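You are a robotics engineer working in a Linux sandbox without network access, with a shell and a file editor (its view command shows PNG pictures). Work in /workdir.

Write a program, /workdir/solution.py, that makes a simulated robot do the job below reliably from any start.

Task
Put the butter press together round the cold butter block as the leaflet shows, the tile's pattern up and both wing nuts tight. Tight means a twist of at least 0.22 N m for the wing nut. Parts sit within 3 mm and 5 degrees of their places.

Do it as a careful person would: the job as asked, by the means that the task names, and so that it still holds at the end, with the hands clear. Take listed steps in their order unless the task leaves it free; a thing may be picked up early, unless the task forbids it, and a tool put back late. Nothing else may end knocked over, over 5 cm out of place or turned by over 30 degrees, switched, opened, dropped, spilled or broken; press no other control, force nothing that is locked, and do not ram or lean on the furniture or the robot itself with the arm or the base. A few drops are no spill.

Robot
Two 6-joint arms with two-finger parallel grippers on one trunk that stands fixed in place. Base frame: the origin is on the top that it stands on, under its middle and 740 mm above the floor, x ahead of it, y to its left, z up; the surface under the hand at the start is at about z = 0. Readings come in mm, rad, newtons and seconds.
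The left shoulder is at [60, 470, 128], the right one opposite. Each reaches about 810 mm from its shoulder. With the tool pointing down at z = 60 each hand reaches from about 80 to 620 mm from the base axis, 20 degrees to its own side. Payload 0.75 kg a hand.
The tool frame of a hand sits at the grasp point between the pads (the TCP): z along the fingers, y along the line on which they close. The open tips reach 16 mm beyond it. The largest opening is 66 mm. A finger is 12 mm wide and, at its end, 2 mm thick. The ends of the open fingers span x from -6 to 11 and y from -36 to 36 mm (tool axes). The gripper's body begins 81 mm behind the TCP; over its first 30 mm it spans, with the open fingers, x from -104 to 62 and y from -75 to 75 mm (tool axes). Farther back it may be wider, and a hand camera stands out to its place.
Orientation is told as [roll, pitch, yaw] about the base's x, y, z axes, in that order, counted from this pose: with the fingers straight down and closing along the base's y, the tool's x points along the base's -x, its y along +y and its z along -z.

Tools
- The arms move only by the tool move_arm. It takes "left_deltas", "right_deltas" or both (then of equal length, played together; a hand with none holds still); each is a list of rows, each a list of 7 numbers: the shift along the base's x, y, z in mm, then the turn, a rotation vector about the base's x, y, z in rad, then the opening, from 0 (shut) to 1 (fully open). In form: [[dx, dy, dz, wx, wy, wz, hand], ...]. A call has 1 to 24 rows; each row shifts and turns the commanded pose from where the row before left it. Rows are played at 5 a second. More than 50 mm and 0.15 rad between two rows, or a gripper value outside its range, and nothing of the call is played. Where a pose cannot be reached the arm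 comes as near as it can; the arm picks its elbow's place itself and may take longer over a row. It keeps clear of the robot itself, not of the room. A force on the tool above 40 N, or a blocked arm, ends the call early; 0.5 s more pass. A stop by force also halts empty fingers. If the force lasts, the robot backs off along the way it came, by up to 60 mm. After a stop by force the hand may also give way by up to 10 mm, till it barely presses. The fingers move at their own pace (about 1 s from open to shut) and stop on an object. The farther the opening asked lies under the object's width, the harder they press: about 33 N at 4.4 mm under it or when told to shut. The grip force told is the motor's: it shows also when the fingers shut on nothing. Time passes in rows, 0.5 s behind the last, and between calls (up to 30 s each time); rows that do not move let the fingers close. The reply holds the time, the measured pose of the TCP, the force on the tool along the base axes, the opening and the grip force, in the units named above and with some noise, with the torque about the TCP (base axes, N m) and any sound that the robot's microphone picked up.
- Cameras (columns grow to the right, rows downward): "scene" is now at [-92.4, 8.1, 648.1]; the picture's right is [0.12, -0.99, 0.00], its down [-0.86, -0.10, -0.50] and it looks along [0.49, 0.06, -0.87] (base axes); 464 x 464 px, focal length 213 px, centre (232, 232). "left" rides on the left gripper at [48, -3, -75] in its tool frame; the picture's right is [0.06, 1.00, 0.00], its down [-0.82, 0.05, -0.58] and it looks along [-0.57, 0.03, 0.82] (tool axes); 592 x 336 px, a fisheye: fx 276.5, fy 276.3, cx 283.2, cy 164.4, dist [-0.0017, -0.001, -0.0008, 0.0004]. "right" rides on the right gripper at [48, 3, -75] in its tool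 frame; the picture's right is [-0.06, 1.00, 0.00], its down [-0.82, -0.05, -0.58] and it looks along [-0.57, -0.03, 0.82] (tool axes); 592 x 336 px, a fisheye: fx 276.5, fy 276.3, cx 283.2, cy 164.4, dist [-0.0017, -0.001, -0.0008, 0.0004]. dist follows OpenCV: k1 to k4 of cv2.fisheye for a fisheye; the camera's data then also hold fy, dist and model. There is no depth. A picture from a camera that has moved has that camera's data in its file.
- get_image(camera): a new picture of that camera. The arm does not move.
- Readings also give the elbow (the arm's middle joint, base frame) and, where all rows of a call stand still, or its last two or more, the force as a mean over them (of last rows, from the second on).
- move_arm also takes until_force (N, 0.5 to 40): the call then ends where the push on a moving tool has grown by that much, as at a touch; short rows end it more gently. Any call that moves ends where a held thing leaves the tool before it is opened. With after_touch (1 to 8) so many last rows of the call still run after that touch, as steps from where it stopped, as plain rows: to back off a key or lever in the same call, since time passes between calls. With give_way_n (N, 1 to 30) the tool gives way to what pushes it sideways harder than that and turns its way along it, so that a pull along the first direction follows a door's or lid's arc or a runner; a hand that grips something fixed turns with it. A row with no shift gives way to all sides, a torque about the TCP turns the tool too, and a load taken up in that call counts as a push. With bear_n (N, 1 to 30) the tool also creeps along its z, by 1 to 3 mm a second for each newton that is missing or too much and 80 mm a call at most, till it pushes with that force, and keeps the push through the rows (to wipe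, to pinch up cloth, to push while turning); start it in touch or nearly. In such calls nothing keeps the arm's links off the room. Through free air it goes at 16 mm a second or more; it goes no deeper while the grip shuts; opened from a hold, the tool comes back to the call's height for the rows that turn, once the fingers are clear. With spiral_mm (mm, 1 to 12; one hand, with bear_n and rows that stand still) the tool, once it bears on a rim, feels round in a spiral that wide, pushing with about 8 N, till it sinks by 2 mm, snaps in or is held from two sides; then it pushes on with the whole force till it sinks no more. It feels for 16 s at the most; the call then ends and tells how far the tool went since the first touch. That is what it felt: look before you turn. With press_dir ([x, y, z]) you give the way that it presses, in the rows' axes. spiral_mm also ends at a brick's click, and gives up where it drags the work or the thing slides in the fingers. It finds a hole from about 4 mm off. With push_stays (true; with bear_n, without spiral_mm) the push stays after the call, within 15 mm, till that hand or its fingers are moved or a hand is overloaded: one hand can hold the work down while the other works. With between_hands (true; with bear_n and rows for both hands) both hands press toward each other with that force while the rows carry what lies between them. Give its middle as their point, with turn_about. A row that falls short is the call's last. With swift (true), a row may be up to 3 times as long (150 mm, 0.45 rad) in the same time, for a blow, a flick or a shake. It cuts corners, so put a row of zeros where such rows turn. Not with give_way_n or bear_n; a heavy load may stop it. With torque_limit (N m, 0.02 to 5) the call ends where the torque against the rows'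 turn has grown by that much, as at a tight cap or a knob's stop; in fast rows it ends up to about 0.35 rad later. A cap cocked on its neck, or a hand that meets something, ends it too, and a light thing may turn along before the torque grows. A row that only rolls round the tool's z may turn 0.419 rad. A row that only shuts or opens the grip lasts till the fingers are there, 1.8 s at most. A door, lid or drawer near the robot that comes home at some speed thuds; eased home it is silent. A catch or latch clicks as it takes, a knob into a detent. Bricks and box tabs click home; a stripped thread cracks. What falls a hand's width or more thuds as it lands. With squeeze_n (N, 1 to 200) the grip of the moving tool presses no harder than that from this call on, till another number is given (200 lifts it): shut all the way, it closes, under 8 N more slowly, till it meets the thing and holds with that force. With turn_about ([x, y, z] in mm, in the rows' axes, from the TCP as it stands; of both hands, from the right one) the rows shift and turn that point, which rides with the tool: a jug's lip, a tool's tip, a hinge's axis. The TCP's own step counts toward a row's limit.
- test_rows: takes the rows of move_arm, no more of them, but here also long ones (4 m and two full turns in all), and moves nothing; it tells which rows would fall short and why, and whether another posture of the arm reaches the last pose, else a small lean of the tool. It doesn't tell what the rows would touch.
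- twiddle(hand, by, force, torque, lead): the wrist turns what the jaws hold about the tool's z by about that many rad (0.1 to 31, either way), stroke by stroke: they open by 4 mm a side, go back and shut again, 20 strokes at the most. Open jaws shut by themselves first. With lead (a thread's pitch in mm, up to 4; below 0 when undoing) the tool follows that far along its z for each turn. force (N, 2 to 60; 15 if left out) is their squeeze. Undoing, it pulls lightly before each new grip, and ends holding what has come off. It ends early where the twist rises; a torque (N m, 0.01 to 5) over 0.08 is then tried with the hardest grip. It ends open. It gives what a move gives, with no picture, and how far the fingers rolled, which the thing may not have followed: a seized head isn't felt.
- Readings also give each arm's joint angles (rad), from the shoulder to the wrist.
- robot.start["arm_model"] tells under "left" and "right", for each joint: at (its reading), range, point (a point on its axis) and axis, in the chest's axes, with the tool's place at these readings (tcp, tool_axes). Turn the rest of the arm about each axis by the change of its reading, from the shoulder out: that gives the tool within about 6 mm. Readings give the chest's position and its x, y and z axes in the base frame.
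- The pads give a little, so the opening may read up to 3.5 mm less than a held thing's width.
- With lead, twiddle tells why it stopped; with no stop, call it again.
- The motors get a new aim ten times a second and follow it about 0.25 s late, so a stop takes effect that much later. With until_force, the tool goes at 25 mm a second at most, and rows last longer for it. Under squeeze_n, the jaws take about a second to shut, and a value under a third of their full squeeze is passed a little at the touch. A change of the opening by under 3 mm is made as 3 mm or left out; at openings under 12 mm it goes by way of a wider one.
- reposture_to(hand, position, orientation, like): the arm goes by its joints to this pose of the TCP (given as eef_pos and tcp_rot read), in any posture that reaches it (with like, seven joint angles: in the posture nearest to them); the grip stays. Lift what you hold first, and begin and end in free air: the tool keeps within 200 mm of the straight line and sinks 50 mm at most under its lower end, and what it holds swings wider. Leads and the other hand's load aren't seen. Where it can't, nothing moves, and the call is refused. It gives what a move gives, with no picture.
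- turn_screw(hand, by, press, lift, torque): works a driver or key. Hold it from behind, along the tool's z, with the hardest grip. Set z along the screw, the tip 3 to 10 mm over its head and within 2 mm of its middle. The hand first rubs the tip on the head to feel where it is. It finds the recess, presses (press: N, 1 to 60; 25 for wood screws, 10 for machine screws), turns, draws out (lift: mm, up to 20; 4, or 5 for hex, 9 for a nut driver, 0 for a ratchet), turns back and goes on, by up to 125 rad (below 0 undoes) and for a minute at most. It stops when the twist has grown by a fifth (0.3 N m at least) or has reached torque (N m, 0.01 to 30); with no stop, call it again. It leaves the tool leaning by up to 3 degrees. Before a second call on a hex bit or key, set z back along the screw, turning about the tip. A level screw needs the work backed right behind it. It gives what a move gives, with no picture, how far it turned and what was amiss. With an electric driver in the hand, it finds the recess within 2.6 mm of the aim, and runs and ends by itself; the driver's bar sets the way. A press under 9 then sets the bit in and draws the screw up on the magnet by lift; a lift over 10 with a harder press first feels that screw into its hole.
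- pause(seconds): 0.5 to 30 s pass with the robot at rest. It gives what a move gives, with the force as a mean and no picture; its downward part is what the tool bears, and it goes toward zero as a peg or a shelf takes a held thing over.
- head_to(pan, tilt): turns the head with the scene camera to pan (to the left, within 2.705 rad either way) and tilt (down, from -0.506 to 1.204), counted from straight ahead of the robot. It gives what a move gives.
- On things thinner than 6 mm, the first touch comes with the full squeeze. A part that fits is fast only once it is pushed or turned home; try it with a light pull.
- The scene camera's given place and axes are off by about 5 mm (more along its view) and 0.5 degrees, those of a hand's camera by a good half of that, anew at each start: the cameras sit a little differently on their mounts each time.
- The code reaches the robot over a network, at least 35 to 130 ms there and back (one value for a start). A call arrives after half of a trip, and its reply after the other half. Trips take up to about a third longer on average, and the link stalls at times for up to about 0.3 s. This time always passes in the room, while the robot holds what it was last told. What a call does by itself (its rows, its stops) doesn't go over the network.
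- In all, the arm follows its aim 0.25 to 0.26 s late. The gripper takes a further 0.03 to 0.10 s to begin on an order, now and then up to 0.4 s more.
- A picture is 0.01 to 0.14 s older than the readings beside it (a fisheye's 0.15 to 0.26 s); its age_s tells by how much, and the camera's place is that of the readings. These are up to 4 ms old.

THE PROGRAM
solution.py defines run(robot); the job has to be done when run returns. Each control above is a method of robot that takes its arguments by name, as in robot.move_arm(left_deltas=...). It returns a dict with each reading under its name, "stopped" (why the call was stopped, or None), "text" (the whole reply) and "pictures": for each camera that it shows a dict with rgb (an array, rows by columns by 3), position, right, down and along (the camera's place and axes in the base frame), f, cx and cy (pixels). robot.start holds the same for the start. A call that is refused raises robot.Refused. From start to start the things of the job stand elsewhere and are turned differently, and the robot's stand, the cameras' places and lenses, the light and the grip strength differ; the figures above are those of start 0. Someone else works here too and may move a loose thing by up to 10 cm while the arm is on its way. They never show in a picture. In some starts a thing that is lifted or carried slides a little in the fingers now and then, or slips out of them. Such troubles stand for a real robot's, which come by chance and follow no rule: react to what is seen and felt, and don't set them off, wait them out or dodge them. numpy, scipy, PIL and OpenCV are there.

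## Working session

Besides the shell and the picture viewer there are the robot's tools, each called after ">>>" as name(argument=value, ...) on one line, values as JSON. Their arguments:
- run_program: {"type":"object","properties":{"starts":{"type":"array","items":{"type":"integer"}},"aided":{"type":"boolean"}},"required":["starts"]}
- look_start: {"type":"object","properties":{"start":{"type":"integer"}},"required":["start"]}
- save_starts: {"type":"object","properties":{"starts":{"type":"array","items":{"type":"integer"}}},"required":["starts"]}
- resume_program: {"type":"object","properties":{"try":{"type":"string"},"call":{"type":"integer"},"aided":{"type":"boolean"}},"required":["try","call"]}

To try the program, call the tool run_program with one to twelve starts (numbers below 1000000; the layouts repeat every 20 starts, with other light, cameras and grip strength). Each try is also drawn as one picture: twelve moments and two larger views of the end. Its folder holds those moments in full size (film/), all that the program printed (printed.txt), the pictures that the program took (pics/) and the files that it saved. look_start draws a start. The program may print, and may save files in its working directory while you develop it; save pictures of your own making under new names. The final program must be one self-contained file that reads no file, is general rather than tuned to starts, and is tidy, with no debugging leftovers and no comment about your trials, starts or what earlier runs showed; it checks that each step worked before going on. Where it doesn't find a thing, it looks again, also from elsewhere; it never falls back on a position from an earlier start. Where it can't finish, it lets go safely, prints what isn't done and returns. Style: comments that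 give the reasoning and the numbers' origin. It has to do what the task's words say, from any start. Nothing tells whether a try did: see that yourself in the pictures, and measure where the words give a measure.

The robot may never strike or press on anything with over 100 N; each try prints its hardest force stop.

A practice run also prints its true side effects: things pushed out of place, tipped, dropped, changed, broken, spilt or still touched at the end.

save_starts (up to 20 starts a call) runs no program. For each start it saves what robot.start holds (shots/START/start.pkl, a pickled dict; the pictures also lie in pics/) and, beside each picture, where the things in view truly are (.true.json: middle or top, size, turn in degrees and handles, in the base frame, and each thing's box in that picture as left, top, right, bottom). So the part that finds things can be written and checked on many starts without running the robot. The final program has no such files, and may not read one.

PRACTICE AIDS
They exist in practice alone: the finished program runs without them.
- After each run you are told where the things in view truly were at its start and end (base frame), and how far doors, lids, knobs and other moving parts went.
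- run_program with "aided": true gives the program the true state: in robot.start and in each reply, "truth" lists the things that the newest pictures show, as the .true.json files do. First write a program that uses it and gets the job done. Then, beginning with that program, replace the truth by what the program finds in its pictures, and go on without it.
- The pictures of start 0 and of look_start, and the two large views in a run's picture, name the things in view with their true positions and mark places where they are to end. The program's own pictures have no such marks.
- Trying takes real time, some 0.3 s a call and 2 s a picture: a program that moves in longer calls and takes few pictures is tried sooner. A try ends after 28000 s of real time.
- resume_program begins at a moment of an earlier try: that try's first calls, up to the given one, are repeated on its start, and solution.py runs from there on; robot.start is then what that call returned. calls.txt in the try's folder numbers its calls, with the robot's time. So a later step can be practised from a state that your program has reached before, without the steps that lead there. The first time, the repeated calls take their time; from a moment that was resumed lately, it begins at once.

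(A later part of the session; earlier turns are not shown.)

View /workdir/v/a.png

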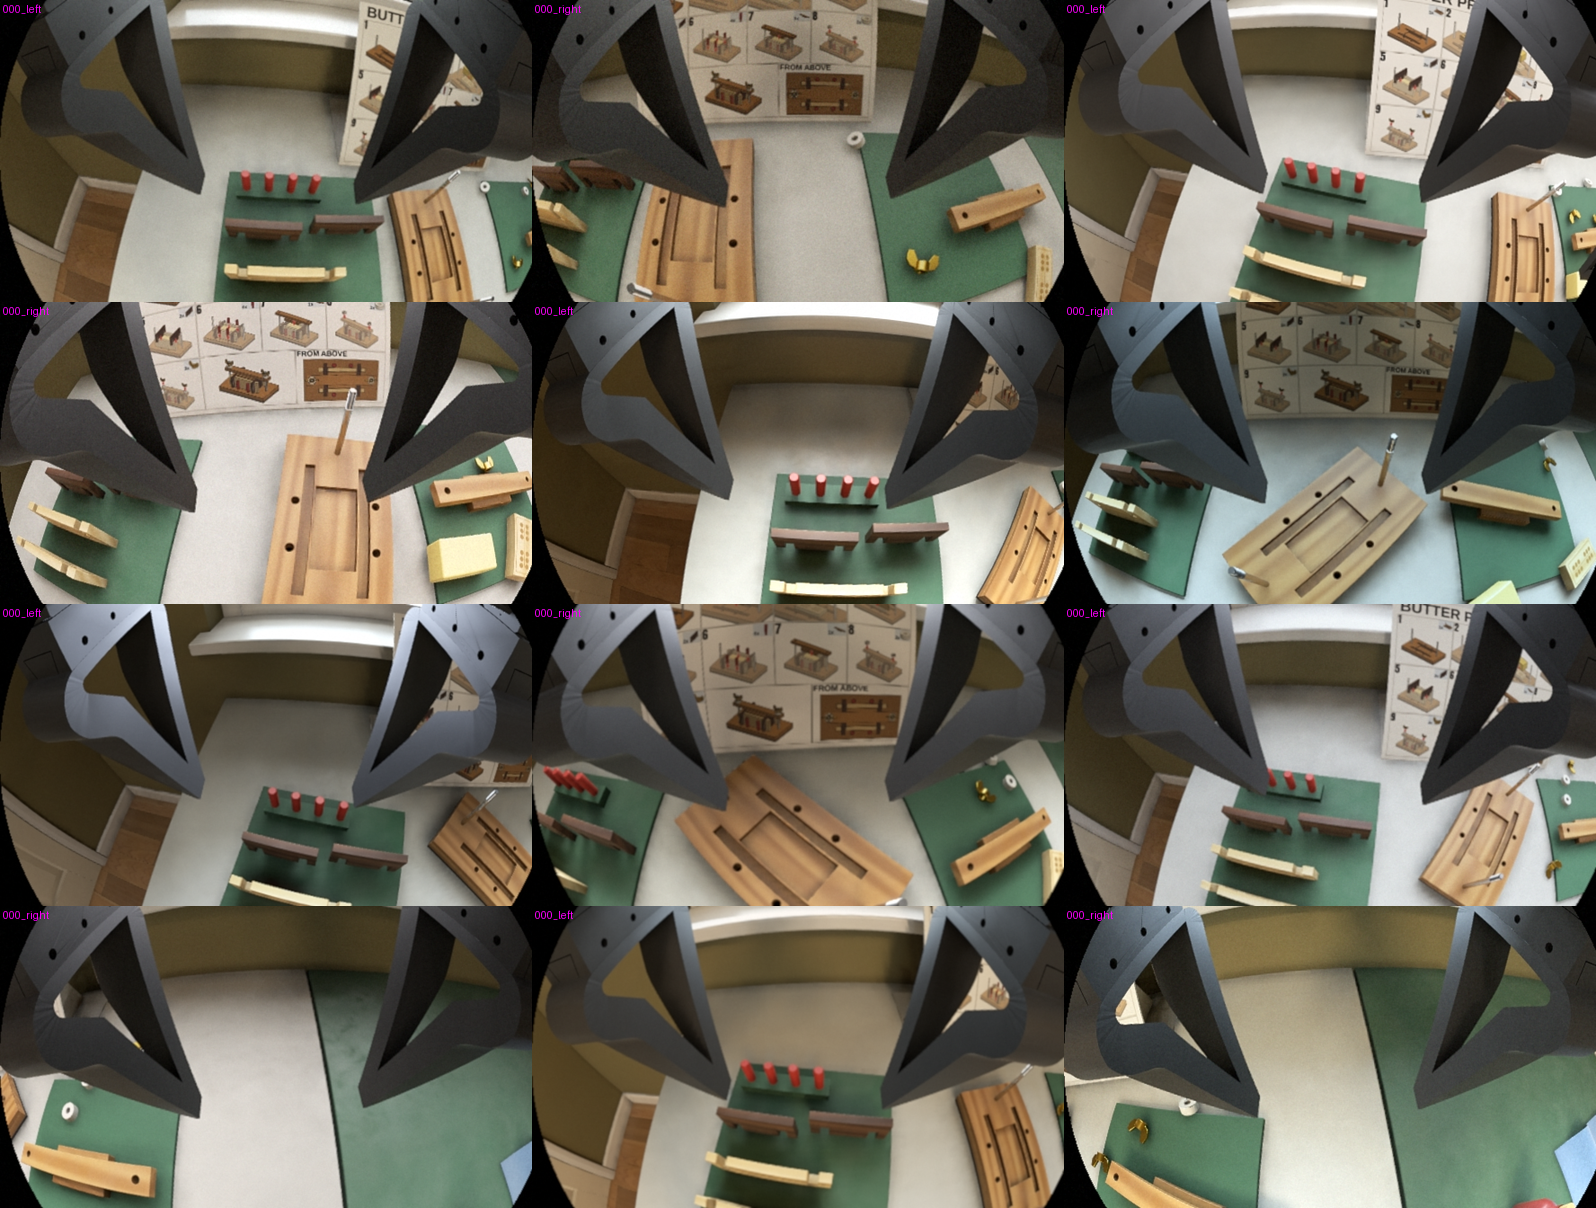

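```bash
mkdir -p /workdir/dev; cd /workdir; cat > dev/dlib.py <<'EOF'
import numpy as np, pickle, time, os, sys
from scipy.spatial.transform import Rotation as Ro
np.set_printoptions(precision=2,suppress=True,linewidth=160)
R0=np.diag([-1.,1,-1])
def rot(rpy): return Ro.from_euler('xyz',rpy).as_matrix()@R0
def rpy(R): return Ro.from_matrix(R@R0).as_euler('xyz')
def rv(w): return Ro.from_rotvec(w).as_matrix()
def lg(R): return Ro.from_matrix(R).as_rotvec()
def Rz(a): return rv([0,0,a])
def Ry(a): return rv([0,a,0])
def Rx(a): return rv([a,0,0])
def unit(v): v=np.asarray(v,float); return v/np.linalg.norm(v)
SH={'left':np.array([60,470,128.]),'right':np.array([60,-470,128.])}
def ik(h,p,R):
    """joint angles, unmirrored; None when out of reach"""
    w=np.asarray(p)-200*R[:,2]-SH[h]
    q1=np.arctan2(w[1],w[0]); r=np.hypot(w[0],w[1]); d=np.linalg.norm(w)
    if d>605: return None
    L1,L2=305.9,300.
    bend=np.pi-np.arccos(np.clip((L1*L1+L2*L2-d*d)/(2*L1*L2),-1,1))
    a=np.arctan2(r,w[2])-np.arctan2(L2*np.sin(bend),L1+L2*np.cos(bend))
    F=Rz(q1)@Ry(a+bend)   # z along forearm
    M=F.T@R
    q5=np.arccos(np.clip(M[2,2],-1,1)); q4=np.arctan2(M[1,2],M[0,2])
    N=(Rz(q4)@Ry(q5)).T@M
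    q6=np.arctan2(N[1,0],N[0,0])
    return np.array([q1,a-0.196,bend+0.196,q4,q5,q6])
class Arm:
    def __init__(s,robot,h,log=None):
        s.r=robot;s.h=h;s.o=robot.start;s.p=np.array(robot.start[h+'_eef_pos']);s.R=rot(robot.start[h+'_tcp_rot']);s.g=min(1.,robot.start[h+'_gripper_width']/66);s.log=log if log is not None else []
    def rows(s,rows,**kw):
        rows=[list(map(float,r)) for r in rows]
        for i in range(0,len(rows),24):
            s.o=s.r.move_arm(**{s.h+'_deltas':rows[i:i+24]},**kw)
            if s.o['stopped']: print('STOPPED',s.o['stopped']);break
        return s.o
    @property
    def pm(s): return np.array(s.o[s.h+'_eef_pos'])
    @property
    def Rm(s): return rot(s.o[s.h+'_tcp_rot'])
    @property
    def f(s): return np.array(s.o[s.h+'_wrist_force'])
    def go(s,p=None,R=None,g=None,step=40,quiet=False,**kw):
        p=s.p if p is None else np.array(p,float)
        R=s.R if R is None else (rot(R) if np.ndim(R)==1 else R)
        if g is not None: s.g=g
        if ik(s.h,p,R) is None: print('unreachable',p,rpy(R)); return None
        w=lg(R@s.R.T);d=p-s.p
        n=int(max(1,np.ceil(np.linalg.norm(d)/step),np.ceil(np.linalg.norm(w)/0.14)))
        o=s.rows([[*(d/n),*(w/n),s.g]]*n,**kw)
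        s.p=p;s.R=R
        if not quiet: print(s.h[0],'go',p,rpy(R),'err',s.pm-p,np.degrees(lg(s.Rm@R.T)),'F',s.f,'q',np.array(o[s.h+'_joint angles']))
        return o
    def pic(s,tag=''):
        o=s.r.get_image(camera=s.h)
        rec=dict(o['pictures'][s.h]);rec.update(hand=s.h,tag=tag,p=s.pm,R=s.Rm,q=np.array(s.o[s.h+'_joint angles']),width=s.o[s.h+'_gripper_width'],truth=o.get('truth'),cmd=(s.p.copy(),s.R.copy()),f_read=s.f)
        s.log.append(rec);return rec
    def look(s,target,dist,yaw,tilt,tag='',off=0.30):
        """camera looks at target along a ray tilted by tilt from straight down, heading yaw; target sits off rad above the picture centre"""
        d=Rz(yaw)@Ry(-tilt)@np.array([0,0,-1.])
        R=Rz(yaw)@Ry(-(tilt-0.61+off))@R0
        c=np.array(target)-dist*d
        p=c-R@np.array([48,0,-75.])
        if s.go(p,R) is None: return
        return s.pic(tag)
def things(o,name): return [t for t in o['truth'] if t['name']==name]
EOF
cat > solution.py <<'EOF'
import sys; sys.path.insert(0,'/workdir/dev')
from dlib import *
def run(robot):
    log=[]
    L=Arm(robot,'left',log);R=Arm(robot,'right',log)
    # servo behaviour
    R.go([380,-250,200],[0,0,0])
    for i in range(3):
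        R.rows([[0,0,0,0,0,0,1]]); print('zero',R.pm-R.p,R.f)
    for ax in range(3):
        for sg in (1,-1):
            o=[]
            for i in range(8):
                p=R.p.copy();p[ax]+=sg*1.0;R.go(p,quiet=True);o.append(R.pm-[380,-250,200])
            print(ax,sg,np.round(np.array(o).T,1).tolist())
    # wing nuts, collars, bar
    for t in [(445,-257,17),(445,-102,17),(312,-278,14),(515,-233,12)]:
        R.look(t,150,0.4,0.45,'small',0.2)
    R.look((445,-257,17),140,1.2,0.6,'small',0.1)
    R.look((445,-257,17),140,-0.7,0.6,'small',0.1)
    R.go([400,-257,160],[0,0,0])
    R.look((370,-222,23),230,0,0.3,'bar')
    R.look((370,-222,23),200,0,0.9,'bar',0.2)
    R.go([400,-257,160],[0,0,0])
    R.look((370,-222,23),230,1.57,0.5,'bar')
    R.look((220,-345,17),170,1.1,0.3,'tile')
    R.look((253,-163,25),180,0.6,0.3,'butter')
    R.go([350,-350,250],[0,0,0])
    # boards
    L.look((454,395,50),170,-0.1,0.3,'pegs')
    L.look((454,395,50),200,-0.1,0.7,'pegs',0.2)
    L.look((381,301,36),170,-0.1,0.5,'short')
    L.look((381,301,36),170,-0.1,0.9,'short',0.2)
    L.look((256,409,40),190,-0.1,0.5,'long')
    L.go([300,400,220],[0,0,-0.8])
    L.look((290,405,40),220,-1.67,0.5,'long')
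    L.go([320,250,250],[0,0,-1.2])
    L.look((322,1,20),260,-1.57,0.3,'base')
    L.look((322,1,20),220,-1.57,0.6,'base')
    L.go([340,150,230],[0,0,-1.2])
    L.look((322,1,20),300,-0.8,0.4,'base')
    pickle.dump(log,open('out.pkl','wb'))
    print('done')
EOF
```

```text
(no output)
```

>>> run_program(starts=[2])

```text
start 2: the program ran to its end; ended at 93 s after 98 calls; force stops 0; side effects: none; picture: runs/003_start2/film.png
truly, at the start (base frame, mm): butter press base middle [322.0, 1.0, 68.0], turned -177.0 degrees; pattern tile middle [220.0, -345.0, 17.0], turned -117.0 degrees; cold butter block middle [253.0, -163.0, 25.0], turned 32.0 degrees; long side board middle [256.0, 409.0, 40.0], turned -96.0 degrees; short end board middle [382.0, 428.0, 36.0], turned -96.0 degrees; spacer collar middle [515.0, -233.0, 12.0], turned 176.0 degrees; long side board middle [313.0, 403.0, 40.0], turned -96.0 degrees; short end board middle [381.0, 301.0, 36.0], turned -96.0 degrees; spacer collar middle [312.0, -278.0, 14.0], turned -62.0 degrees; red peg middle [461.0, 451.0, 39.0], turned 84.0 degrees; red peg middle [458.0, 415.0, 39.0], turned 84.0 degrees; red peg middle [454.0, 379.0, 39.0], turned 84.0 degrees; red peg middle [450.0, 344.0, 39.0], turned 84.0 degrees; plunger bar middle [370.0, -222.0, 23.0], turned -90.0 degrees; wing nut middle [445.0, -257.0, 17.0], turned -9.0 degrees; wing nut middle [445.0, -102.0, 17.0], turned -19.0 degrees
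truly, at the end (base frame, mm): butter press base middle [322.0, 1.0, 68.0], turned -177.0 degrees; pattern tile middle [220.0, -345.0, 17.0], turned -117.0 degrees; cold butter block middle [253.0, -163.0, 25.0], turned 32.0 degrees; long side board middle [256.0, 409.0, 40.0], turned -96.0 degrees; short end board middle [382.0, 428.0, 36.0], turned -96.0 degrees; spacer collar middle [515.0, -233.0, 12.0], turned 176.0 degrees; long side board middle [313.0, 403.0, 40.0], turned -96.0 degrees; short end board middle [381.0, 301.0, 36.0], turned -96.0 degrees; spacer collar middle [312.0, -278.0, 14.0], turned -62.0 degrees; red peg middle [461.0, 451.0, 39.0], turned 84.0 degrees; red peg middle [458.0, 415.0, 39.0], turned 84.0 degrees; red peg middle [454.0, 379.0, 39.0], turned 84.0 degrees; red peg middle [450.0, 344.0, 39.0], turned 84.0 degrees; plunger bar middle [370.0, -222.0, 23.0], turned -90.0 degrees; wing nut middle [445.0, -257.0, 17.0], turned -9.0 degrees; wing nut middle [445.0, -102.0, 17.0], turned -19.0 degrees
 F [-5.1 -2.4 -1.3] q [ 0.57  0.16  0.    1.61 -0.01  1.37  0.57]
r go [ 369.96 -270.97  160.26] [-0.   -0.19  1.57] err [ 1.04  1.17 -2.76] [ 0.41  1.07 -0.13] F [4.9 3.  0.1] q [ 0.47  0.01  0.    1.81  0.19  1.25 -1.15]
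r go [ 218.64 -347.67  103.93] [0.   0.01 1.1 ] err [6.06 1.57 0.87] [0.74 0.2  0.05] F [3.6 1.2 0.2] q [ 0.64 -0.42  0.    2.4   0.01  1.16 -0.47]
r go [ 248.09 -166.36  121.48] [0.   0.01 0.6 ] err [ 0.41 -3.44 -0.78] [-0.27 -0.11  0.06] F [-1.9 -4.5 -1.6] q [1.01 0.05 0.   1.87 0.   1.23 0.41]
r go [ 350. -350.  250.] [0. 0. 0.] err [-3.   3.2 -5.3] [-0.69  0.51  0.12] F [-1.6  0.5 -3.8] q [ 0.41 -0.15  0.    1.68 -0.01  1.62  0.41]
l go [451.02 395.3  136.93] [-0.    0.01 -0.1 ] err [-2.02  2.5  -1.23] [ 0.11 -0.01  0.63] F [-0.4  1.   1.4] q [0.18 0.17 0.   1.67 0.   1.32 0.09]
l go [392.91 401.13 144.83] [ 0.   -0.29 -0.1 ] err [-0.51  1.97 -5.33] [0.18 0.67 0.26] F [5.3 0.  0.9] q [ 0.22 -0.19  0.    2.1  -0.04  0.95  0.14]
l go [360.9  303.02 120.6 ] [ 0.   -0.19 -0.1 ] err [-3.2   3.58 -4.5 ] [0.42 0.25 0.07] F [-3.7  2.9 -0.9] q [ 0.55 -0.09  0.    2.07 -0.1   1.    0.5 ]
l go [325.76 306.54  98.09] [ 0.   -0.49 -0.1 ] err [ 0.04  0.46 -1.19] [0.58 0.23 0.64] F [ 3.7 -2.2  1.3] q [ 0.73 -0.27  0.    2.4  -0.48  0.67  0.97]
l go [226.36 411.97 142.16] [ 0.   -0.19 -0.1 ] err [-1.86  0.13  3.64] [-0.08 -0.8  -0.17] F [ 1.8 -1.4  1.5] q [ 0.41 -0.75  0.    2.48 -0.07  1.22  0.32]
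l go [300. 400. 220.] [ 0.   0.  -0.8] err [-5.  -0.8 -1.8] [-0.44  0.45  0.29] F [-3.7  1.  -3.4] q [ 0.29 -0.37  0.    1.98  0.01  1.54 -0.51]
l go [294.37 448.96 168.48] [ 0.   -0.19 -1.67] err [-1.47  1.94  2.62] [-0.7   0.46  0.09] F [ 1.  -0.8  2.6] q [-0.09 -0.37  0.    2.15  0.2   1.41 -1.79]
l go [320. 250. 250.] [ 0.   0.  -1.2] err [-0.5  2.2 -1.4] [-0.44  0.81 -0.34] F [-2.5  3.7 -3.1] q [ 0.69 -0.06  0.    1.58  0.01  1.63 -0.52]
l go [321.98  30.59 192.91] [ 0.    0.01 -1.57] err [-1.48  6.11 -7.81] [0.45 0.98 0.64] F [-5.4  9.2 -3.3] q [ 1.03  0.57  0.    0.87  0.01  1.72 -0.53]
l go [321.95  57.78 143.43] [ 0.   -0.29 -1.57] err [ -3.95  -0.98 -11.23] [ 1.09  1.16 -0.1 ] F [ 4.4 -6.6  0.6] q [ 0.94  0.33  0.    1.47  0.19  1.14 -0.69]
l go [340. 150. 230.] [ 0.   0.  -1.2] err [ -5.5  -1.7 -11.8] [ 0.74  1.45 -0.68] F [-0.1  0.5 -3.3] q [ 0.86  0.24  0.    1.29  0.01  1.64 -0.35]
l go [278.61  45.68 225.94] [ 0.   -0.09 -0.8 ] err [ 0.39  5.72 -5.24] [ 0.62  0.43 -0.39] F [-2.8  7.7 -3. ] q [ 1.1   0.35  0.    1.11 -0.02  1.6   0.29]
done
```

```bash
cd /workdir; head -12 runs/003_start2/printed.txt; cat > pm.py <<'EOF'
import sys,pickle,argparse,numpy as np
from PIL import Image, ImageDraw
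a=argparse.ArgumentParser();a.add_argument('f');a.add_argument('idx',nargs='*',type=int);a.add_argument('-c',type=int,default=2);a.add_argument('-s',type=float,default=1);a.add_argument('-o',default='/workdir/v/a.png');a.add_argument('--crop',type=int,nargs=4)
a=a.parse_args()
L=pickle.load(open(a.f,'rb'))
idx=a.idx or range(len(L))
ims=[]
for i in idx:
    im=Image.fromarray(L[i]['rgb'])
    if im.width==592: im=im.rotate(180)
    if a.crop: im=im.crop(a.crop)
    im=im.resize((int(im.width*a.s),int(im.height*a.s)),Image.BICUBIC)
    ImageDraw.Draw(im).text((3,3),f"{i} {L[i].get('tag','')}",fill=(255,0,255));ims.append(im)
w=max(i.width for i in ims);h=max(i.height for i in ims)
W=Image.new('RGB',(w*a.c,h*((len(ims)+a.c-1)//a.c)))
for k,i in enumerate(ims): W.paste(i,((k%a.c)*w,(k//a.c)*h))
W.save(a.o)
EOF
python3 pm.py runs/003_start2/out.pkl 0 1 2 3 4 5 -c 3 -s 2.6 --crop 210 140 410 300 -o v/a.png;  python3 pm.py runs/003_start2/out.pkl 6 7 8 9 10 11 12 13 14 15 16 17 -c 3 -s 1.4 --crop 90 86 520 336 -o v/b.png
```

```text
r go [ 380. -250.  200.] [0. 0. 0.] err [ 3.1 -2.1 -0.9] [-0.4  -0.12  0.29] F [-5.2 -3.  -2.3] q [ 0.6   0.11  0.    1.54 -0.01  1.5   0.59]
zero [ 3.6 -2.  -0.6] [-4.8 -3.3 -2.2]
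zero [ 3.6 -1.8 -0.5] [-4.3 -3.8 -2.3]
zero [ 3.7 -1.7 -0.4] [-4.4 -3.8 -1.3]
0 1 [[3.7, 3.8, 3.8, 4.0, 4.4, 4.6, 5.4, 6.3], [-1.6, -1.6, -1.5, -1.4, -1.2, -1.0, -0.7, 0.0], [-0.3, -0.3, -0.2, -0.6, -1.3, -1.2, -1.7, -2.5]]
0 -1 [[6.4, 6.4, 6.4, 6.4, 6.3, 5.6, 4.9, 3.7], [0.1, 0.1, 0.1, 0.1, 0.1, -0.6, -0.1, -0.6], [-2.4, -2.3, -2.3, -2.2, -2.3, -4.0, -5.0, -5.5]]
1 1 [[3.2, 2.8, 1.8, 1.3, 0.6, 0.5, -0.5, -0.6], [-0.1, 0.5, 1.5, 2.0, 3.2, 3.2, 3.9, 4.2], [-5.4, -5.3, -5.1, -5.0, -4.7, -4.6, -4.5, -4.3]]
1 -1 [[-0.2, -0.1, 0.0, 0.0, 0.1, 0.3, 0.9, 0.5], [4.9, 5.0, 5.0, 5.0, 5.0, 4.5, 3.6, 3.3], [-3.8, -3.6, -3.5, -3.4, -3.3, -3.2, -3.6, -4.9]]
2 1 [[0.7, 0.4, 0.3, -0.6, -1.0, -1.6, -1.3, -1.1], [2.2, 1.9, 1.5, 1.0, 0.8, 0.2, 0.2, 0.2], [-4.8, -4.5, -3.9, -3.2, -3.1, -1.9, -0.9, 0.3]]
2 -1 [[-1.0, -0.6, 0.3, 0.4, 0.4, 0.6, 1.2, 1.1], [0.2, 0.5, 1.1, 1.2, 1.1, 1.2, 1.9, 1.7], [0.5, 0.7, 0.6, 0.6, 0.7, 0.7, 0.6, -0.4]]
r go [ 431.84 -262.56   79.05] [ 0.   -0.04  0.4 ] err [0.46 2.66 4.05] [ 0.24 -0.58 -0.11] F [0.6 0.8 1.6] q [ 0.52  0.28  0.    1.69 -0.01  1.12  0.12]
r go [ 431.84 -107.56   79.05] [ 0.   -0.04  0.4 ] err [-3.94 -6.14 -5.05] [-0.38  0.15  0.28] F [-5.9 -4.9 -0.6] q [ 0.78  0.58  0.    1.23 -0.02  1.3   0.38]
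```

View /workdir/v/a.png

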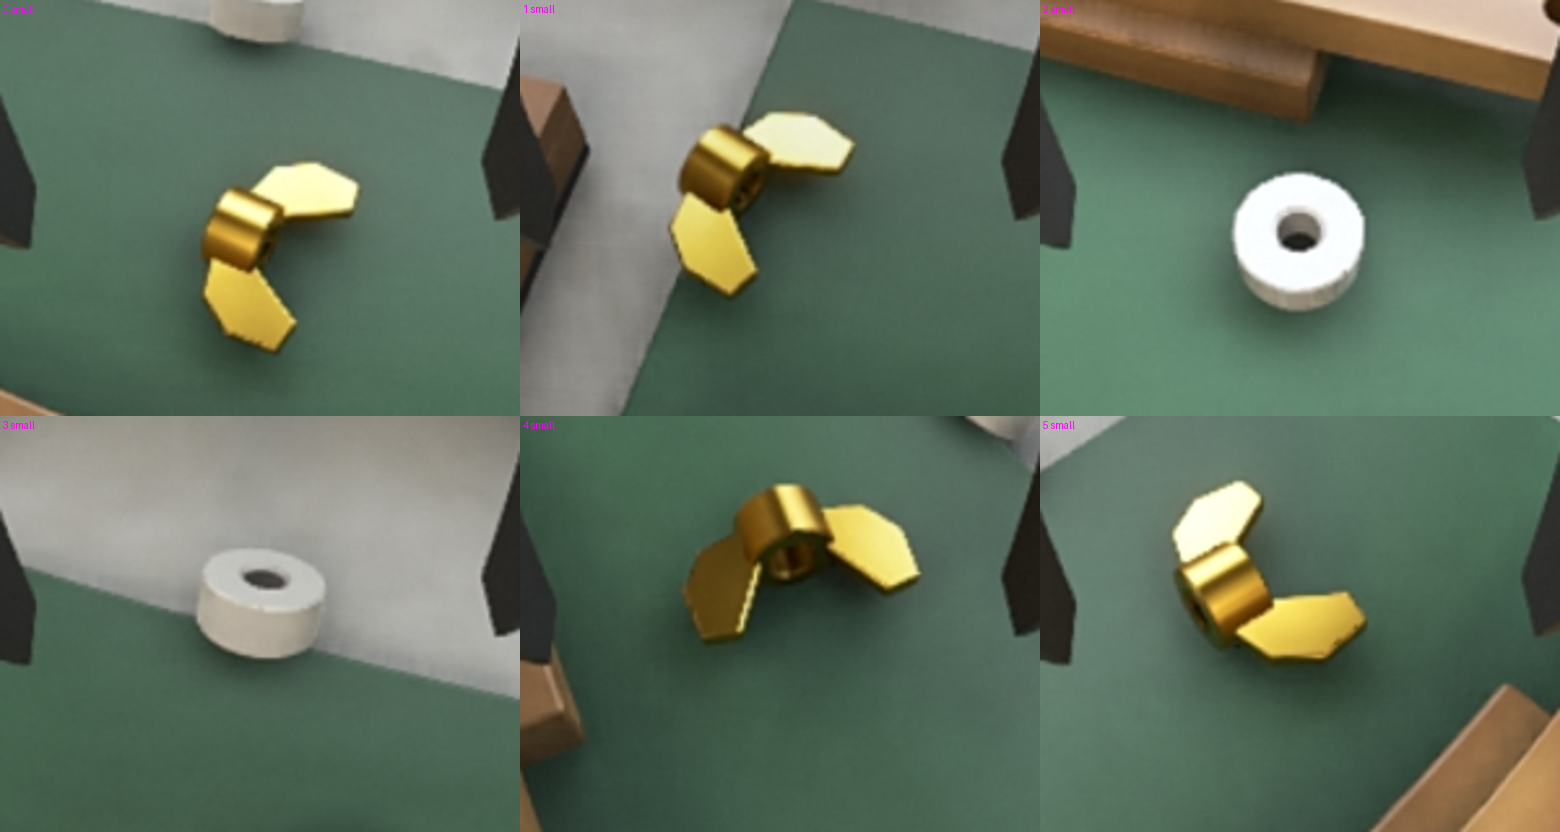

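View /workdir/v/b.png

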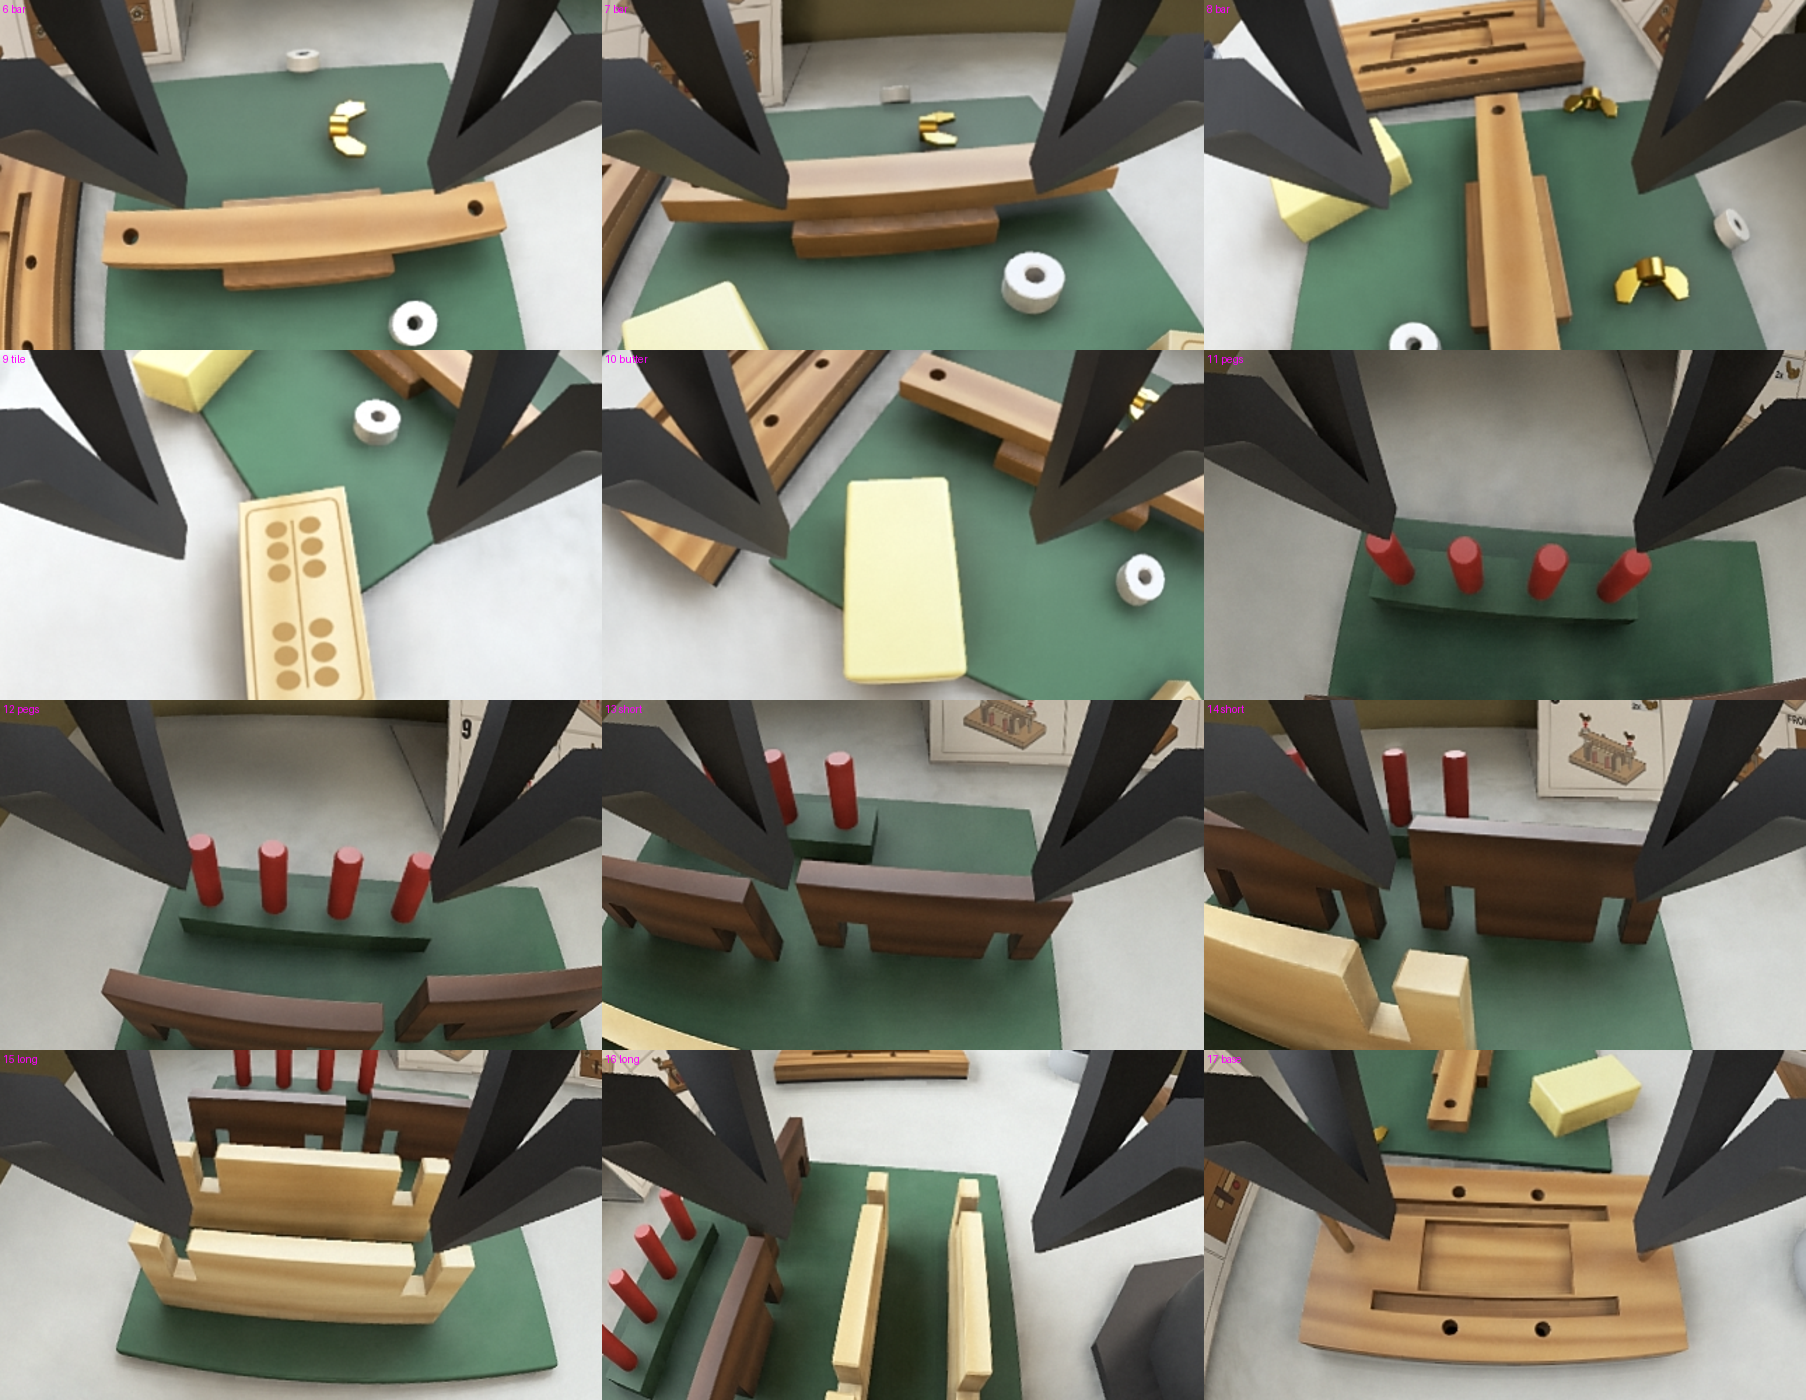

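```bash
cd /workdir; cat > solution.py <<'EOF'
import sys; sys.path.insert(0,'/workdir/dev')
from dlib import *
def run(robot):
    log=[]
    L=Arm(robot,'left',log);R=Arm(robot,'right',log)
    L.go([350,250,230],[0,0,-0.5])
    L.look((355,46,20),260,-0.6,0.3,'base')
    L.look((355,150,80),200,-0.6,0.9,'rod',0.1)
    L.go([400,200,230],[0,0,-1.57],g=0)
    L.go([455,100,200],[0,0.0,-1.57]) 
    L.go([455,100,160],[0,0.0,-1.57])
    L.go([455,100,160],[0.25,0.0,-1.57])
    L.pic()
    L.go([455,100,40],step=10,until_force=10)
    L.go([455,100,30],step=10,until_force=10)
    L.pic()
    for x in range(440,310,-15):
        o=L.go([x,100,30],step=5,quiet=True); print(L.pm,L.f)
        if o['stopped']: break
    L.pic()
    L.go(L.p+[15,0,0])
    L.go(L.p+[0,0,200])
    pickle.dump(log,open('out.pkl','wb'))
    print('done')
EOF
```

```text
(no output)
```

>>> run_program(starts=[0])

```text
start 0: the program ran to its end; ended at 29 s after 24 calls; force stops 0; side effects: none; picture: runs/004_start0/film.png
truly, at the start (base frame, mm): butter press base middle [355.0, 46.0, 68.0], turned -89.0 degrees; pattern tile middle [237.0, -375.0, 18.0], turned 179.0 degrees; cold butter block middle [215.0, -218.0, 23.0], turned 11.0 degrees; long side board middle [237.0, 411.0, 40.0], turned -105.0 degrees; short end board middle [365.0, 411.0, 36.0], turned -105.0 degrees; spacer collar middle [302.0, -174.0, 14.0], turned 2.0 degrees; long side board middle [293.0, 397.0, 40.0], turned -105.0 degrees; short end board middle [345.0, 286.0, 36.0], turned -105.0 degrees; spacer collar middle [481.0, -257.0, 14.0], turned -133.0 degrees; red peg middle [447.0, 422.0, 39.0], turned 75.0 degrees; red peg middle [438.0, 388.0, 39.0], turned 75.0 degrees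; red peg middle [428.0, 353.0, 39.0], turned 75.0 degrees; red peg middle [419.0, 318.0, 39.0], turned 75.0 degrees; plunger bar middle [373.0, -289.0, 23.0], turned -89.0 degrees; wing nut middle [554.0, -336.0, 9.0], turned -126.0 degrees; wing nut middle [505.0, -414.0, 17.0], turned -12.0 degrees
truly, at the end (base frame, mm): butter press base middle [305.0, 43.0, 68.0], turned -72.0 degrees; pattern tile middle [237.0, -375.0, 18.0], turned 179.0 degrees; cold butter block middle [215.0, -218.0, 23.0], turned 11.0 degrees; long side board middle [237.0, 411.0, 40.0], turned -105.0 degrees; short end board middle [365.0, 411.0, 36.0], turned -105.0 degrees; spacer collar middle [302.0, -174.0, 14.0], turned 2.0 degrees; long side board middle [293.0, 397.0, 40.0], turned -105.0 degrees; short end board middle [345.0, 286.0, 36.0], turned -105.0 degrees; spacer collar middle [481.0, -257.0, 14.0], turned -133.0 degrees; red peg middle [447.0, 422.0, 39.0], turned 75.0 degrees; red peg middle [438.0, 388.0, 39.0], turned 75.0 degrees; red peg middle [428.0, 353.0, 39.0], turned 75.0 degrees; red peg middle [419.0, 318.0, 39.0], turned 75.0 degrees; plunger bar middle [373.0, -289.0, 23.0], turned -89.0 degrees; wing nut middle [554.0, -336.0, 9.0], turned -126.0 degrees; wing nut middle [505.0, -414.0, 17.0], turned -12.0 degrees
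l go [350. 250. 230.] [ 0.   0.  -0.5] err [-1.9  3.2 -1.5] [0.14 0.51 0.57] F [-3.8  2.9 -2.3] q [0.64 0.01 0.   1.56 0.   1.58 0.15]
l go [330.58  62.71 192.91] [-0.    0.01 -0.6 ] err [-0.98  2.19 -3.81] [0.53 0.06 0.05] F [-4.3  7.6 -2.8] q [0.98 0.48 0.   1.02 0.   1.66 0.38]
l go [285.87 197.29 153.2 ] [ 0.   -0.39 -0.6 ] err [-1.77 -1.39 -2.8 ] [ 0.64  0.46 -0.41] F [ 1.2 -3.8  0.7] q [ 0.96 -0.19  0.    2.1  -0.17  0.89  0.43]
l go [400. 200. 230.] [ 0.    0.   -1.57] err [-3.8 -0.8 -3.7] [-0.18  1.43  0.17] F [-4.7  3.2 -3. ] q [ 0.67  0.27  0.    1.23  0.02  1.67 -0.9 ]
unreachable [455. 100. 200.] [ 0.    0.   -1.57]
l go [455. 100. 160.] [ 0.    0.   -1.57] err [ 2.3  2.8 -5.3] [ 0.    1.6  -0.11] F [-6.9  7.6 -3.1] q [ 0.74  0.76  0.    0.65  0.02  1.76 -0.83]
l go [455. 100. 160.] [ 0.25  0.   -1.57] err [  1.7   0.2 -15.1] [ 0.69  1.95 -0.45] F [ 7.1 -7.2  0.6] q [ 0.81  0.58  0.    1.02 -0.17  1.41 -0.75]
l go [455. 100.  40.] [ 0.25  0.   -1.57] err [-0.4  1.2 -0.4] [-0.51  0.86 -0.52] F [0.  0.7 2.5] q [ 0.81  0.62  0.    1.3  -0.19  1.06 -0.69]
l go [455. 100.  30.] [ 0.25  0.   -1.57] err [-0.9  1.4 -0.6] [-0.51  0.86 -0.52] F [ 0.4 -0.2  2.5] q [ 0.81  0.64  0.    1.31 -0.19  1.03 -0.68]
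[443.4 105.9  17.8] [ 7.3 -6.6 -1.1]
[438.8 110.1  24.2] [12.5 -5.3  1.9]
[431.5 113.7  29. ] [15.7 -7.   1.5]
[421.  117.8  30.2] [16.1 -5.1  2.8]
[411.1 121.1  31.7] [16.7 -4.   3.4]
[400.3 123.5  33. ] [16.5 -1.7  5.5]
[389.1 125.2  34.2] [18.   1.2  5.3]
[376.2 125.1  35.3] [20.4 -1.5  5.7]
[363.1 124.4  37.9] [18.5 -0.5  6.6]
l go [335. 100.  30.] [ 0.25  0.   -1.57] err [27.6 23.7  8. ] [-0.08 -1.26  3.15] F [ 6.3 10.1  9.6] q [ 0.95  0.39  0.    1.71 -0.29  0.91 -0.4 ]
l go [335. 100. 230.] [ 0.25  0.   -1.57] err [ -0.1   2.1 -14.1] [0.97 1.43 0.07] F [ 0.8 -0.6 -1.9] q [ 1.02  0.27  0.    1.27 -0.2   1.5  -0.55]
done
```

```bash
cd /workdir; python3 - <<'EOF'
s=open('solution.py').read()
s=s.replace("range(440,310,-15)","range(440,190,-15)")
s=s.replace("    L.pic()\n    L.go(L.p+[15,0,0])","    L.pic()\n    L.go(L.p+[45,0,0])")
open('solution.py','w').write(s)
EOF
python3 pm.py runs/004_start0/out.pkl 0 1 2 3 -c 2 -s 1.3
```

```text
(no output)
```

>>> run_program(starts=[0])

```text
start 0: the program ran to its end; ended at 38 s after 32 calls; force stops 0; side effects: none; picture: runs/005_start0/film.png
truly, at the start (base frame, mm): butter press base middle [355.0, 46.0, 68.0], turned -89.0 degrees; pattern tile middle [237.0, -375.0, 18.0], turned 179.0 degrees; cold butter block middle [215.0, -218.0, 23.0], turned 11.0 degrees; long side board middle [237.0, 411.0, 40.0], turned -105.0 degrees; short end board middle [365.0, 411.0, 36.0], turned -105.0 degrees; spacer collar middle [302.0, -174.0, 14.0], turned 2.0 degrees; long side board middle [293.0, 397.0, 40.0], turned -105.0 degrees; short end board middle [345.0, 286.0, 36.0], turned -105.0 degrees; spacer collar middle [481.0, -257.0, 14.0], turned -133.0 degrees; red peg middle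 [447.0, 422.0, 39.0], turned 75.0 degrees; red peg middle [438.0, 388.0, 39.0], turned 75.0 degrees; red peg middle [428.0, 353.0, 39.0], turned 75.0 degrees; red peg middle [419.0, 318.0, 39.0], turned 75.0 degrees; plunger bar middle [373.0, -289.0, 23.0], turned -89.0 degrees; wing nut middle [554.0, -336.0, 9.0], turned -126.0 degrees; wing nut middle [505.0, -414.0, 17.0], turned -12.0 degrees
truly, at the end (base frame, mm): butter press base middle [205.0, 36.0, 68.0], turned -69.0 degrees; pattern tile middle [237.0, -375.0, 18.0], turned 179.0 degrees; cold butter block middle [215.0, -218.0, 23.0], turned 11.0 degrees; long side board middle [237.0, 411.0, 40.0], turned -105.0 degrees; short end board middle [365.0, 411.0, 36.0], turned -105.0 degrees; spacer collar middle [302.0, -174.0, 14.0], turned 2.0 degrees; long side board middle [293.0, 397.0, 40.0], turned -105.0 degrees; short end board middle [345.0, 286.0, 36.0], turned -105.0 degrees; spacer collar middle [481.0, -257.0, 14.0], turned -133.0 degrees; plunger bar middle [373.0, -289.0, 23.0], turned -89.0 degrees; wing nut middle [554.0, -336.0, 9.0], turned -126.0 degrees; wing nut middle [505.0, -414.0, 17.0], turned -12.0 degrees; green parts board middle [373.0, -289.0, 4.0], turned -89.0 degrees; vinegar cruet middle [275.0, -740.0, 46.0], turned 90.0 degrees; green parts board middle [326.0, 357.0, 12.0], turned -105.0 degrees; salt shaker middle [195.0, -740.0, 31.0], turned 90.0 degrees
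l go [350. 250. 230.] [ 0.   0.  -0.5] err [-2.5  2.3 -1.8] [0.24 0.2  0.46] F [-3.9  2.8 -2.3] q [0.65 0.01 0.   1.56 0.   1.58 0.15]
l go [330.58  62.71 192.91] [-0.    0.01 -0.6 ] err [-0.68  1.29 -4.21] [ 0.56  0.1  -0.01] F [-3.1  5.8 -1.7] q [0.98 0.48 0.   1.01 0.   1.66 0.38]
l go [285.87 197.29 153.2 ] [ 0.   -0.39 -0.6 ] err [-1.07 -1.29 -3.  ] [ 0.51  0.55 -0.47] F [ 1.4 -3.7  0.7] q [ 0.95 -0.19  0.    2.1  -0.16  0.89  0.43]
l go [400. 200. 230.] [ 0.    0.   -1.57] err [-3.8 -0.5 -4. ] [-0.18  1.03  0.28] F [-4.8  3.3 -3.1] q [ 0.67  0.26  0.    1.24  0.01  1.66 -0.89]
unreachable [455. 100. 200.] [ 0.    0.   -1.57]
l go [455. 100. 160.] [ 0.    0.   -1.57] err [ 1.5  2.7 -4.9] [0.11 1.09 0.06] F [-6.8  7.5 -3. ] q [ 0.74  0.75  0.    0.67  0.01  1.74 -0.82]
l go [455. 100. 160.] [ 0.25  0.   -1.57] err [  0.8   0.2 -15.5] [ 0.52  2.12 -0.56] F [ 7.1 -7.1  0.5] q [ 0.81  0.57  0.    1.02 -0.16  1.4  -0.76]
l go [455. 100.  40.] [ 0.25  0.   -1.57] err [-0.5  1.3 -0.2] [-0.57  0.86 -0.52] F [0.  0.8 2.5] q [ 0.81  0.62  0.    1.3  -0.19  1.06 -0.69]
l go [455. 100.  30.] [ 0.25  0.   -1.57] err [-0.4  1.  -0.5] [-0.57  0.86 -0.46] F [ 0.4 -0.1  2.5] q [ 0.81  0.64  0.    1.31 -0.19  1.03 -0.68]
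[443.3 105.8  18. ] [ 7.3 -6.6 -1.2]
[438.5 110.3  24.6] [12.  -5.   2.1]
[431.7 113.5  29. ] [16.5 -9.1  1.6]
[421.  117.8  30.2] [16.2 -4.9  2.8]
[411.  121.   31.9] [14.7 -3.7  4.7]
[399.7 123.2  33. ] [14.7 -0.5  6.5]
[389.5 125.   34. ] [16.2  2.3  6.8]
[375.7 124.8  35.5] [20.8 -1.8  5.8]
[363.8 123.9  38.1] [22.2 -2.2  7.4]
[351.  122.7  39.9] [18.5  0.4  7.9]
[337.5 121.8  41.4] [21.4 -1.1  7.7]
[324.8 120.8  42.4] [19.   1.3 11.1]
[311.7 119.8  43.6] [23.1 -3.4 12.4]
[299.4 118.3  44.6] [20.8  3.4 11.7]
[286.5 117.7  44.5] [26.4 -3.6 12.9]
[270.6 116.3  44.7] [23.4 -0.3 15. ]
[257.  114.9  44.8] [21.2  2.8 14.4]
l go [245. 100.  30.] [ 0.25  0.   -1.57] err [11.3 10.7 13.6] [-0.28 -0.98  1.15] F [-2.5 17.  25. ] q [ 1.19  0.27  0.    1.89 -0.31  0.91 -0.18]
l go [245. 100. 230.] [ 0.25  0.   -1.57] err [  1.1   1.8 -10.7] [1.09 0.92 0.35] F [-0.1 -0.7 -1.9] q [ 1.21  0.13  0.    1.46 -0.23  1.49 -0.35]
done
```

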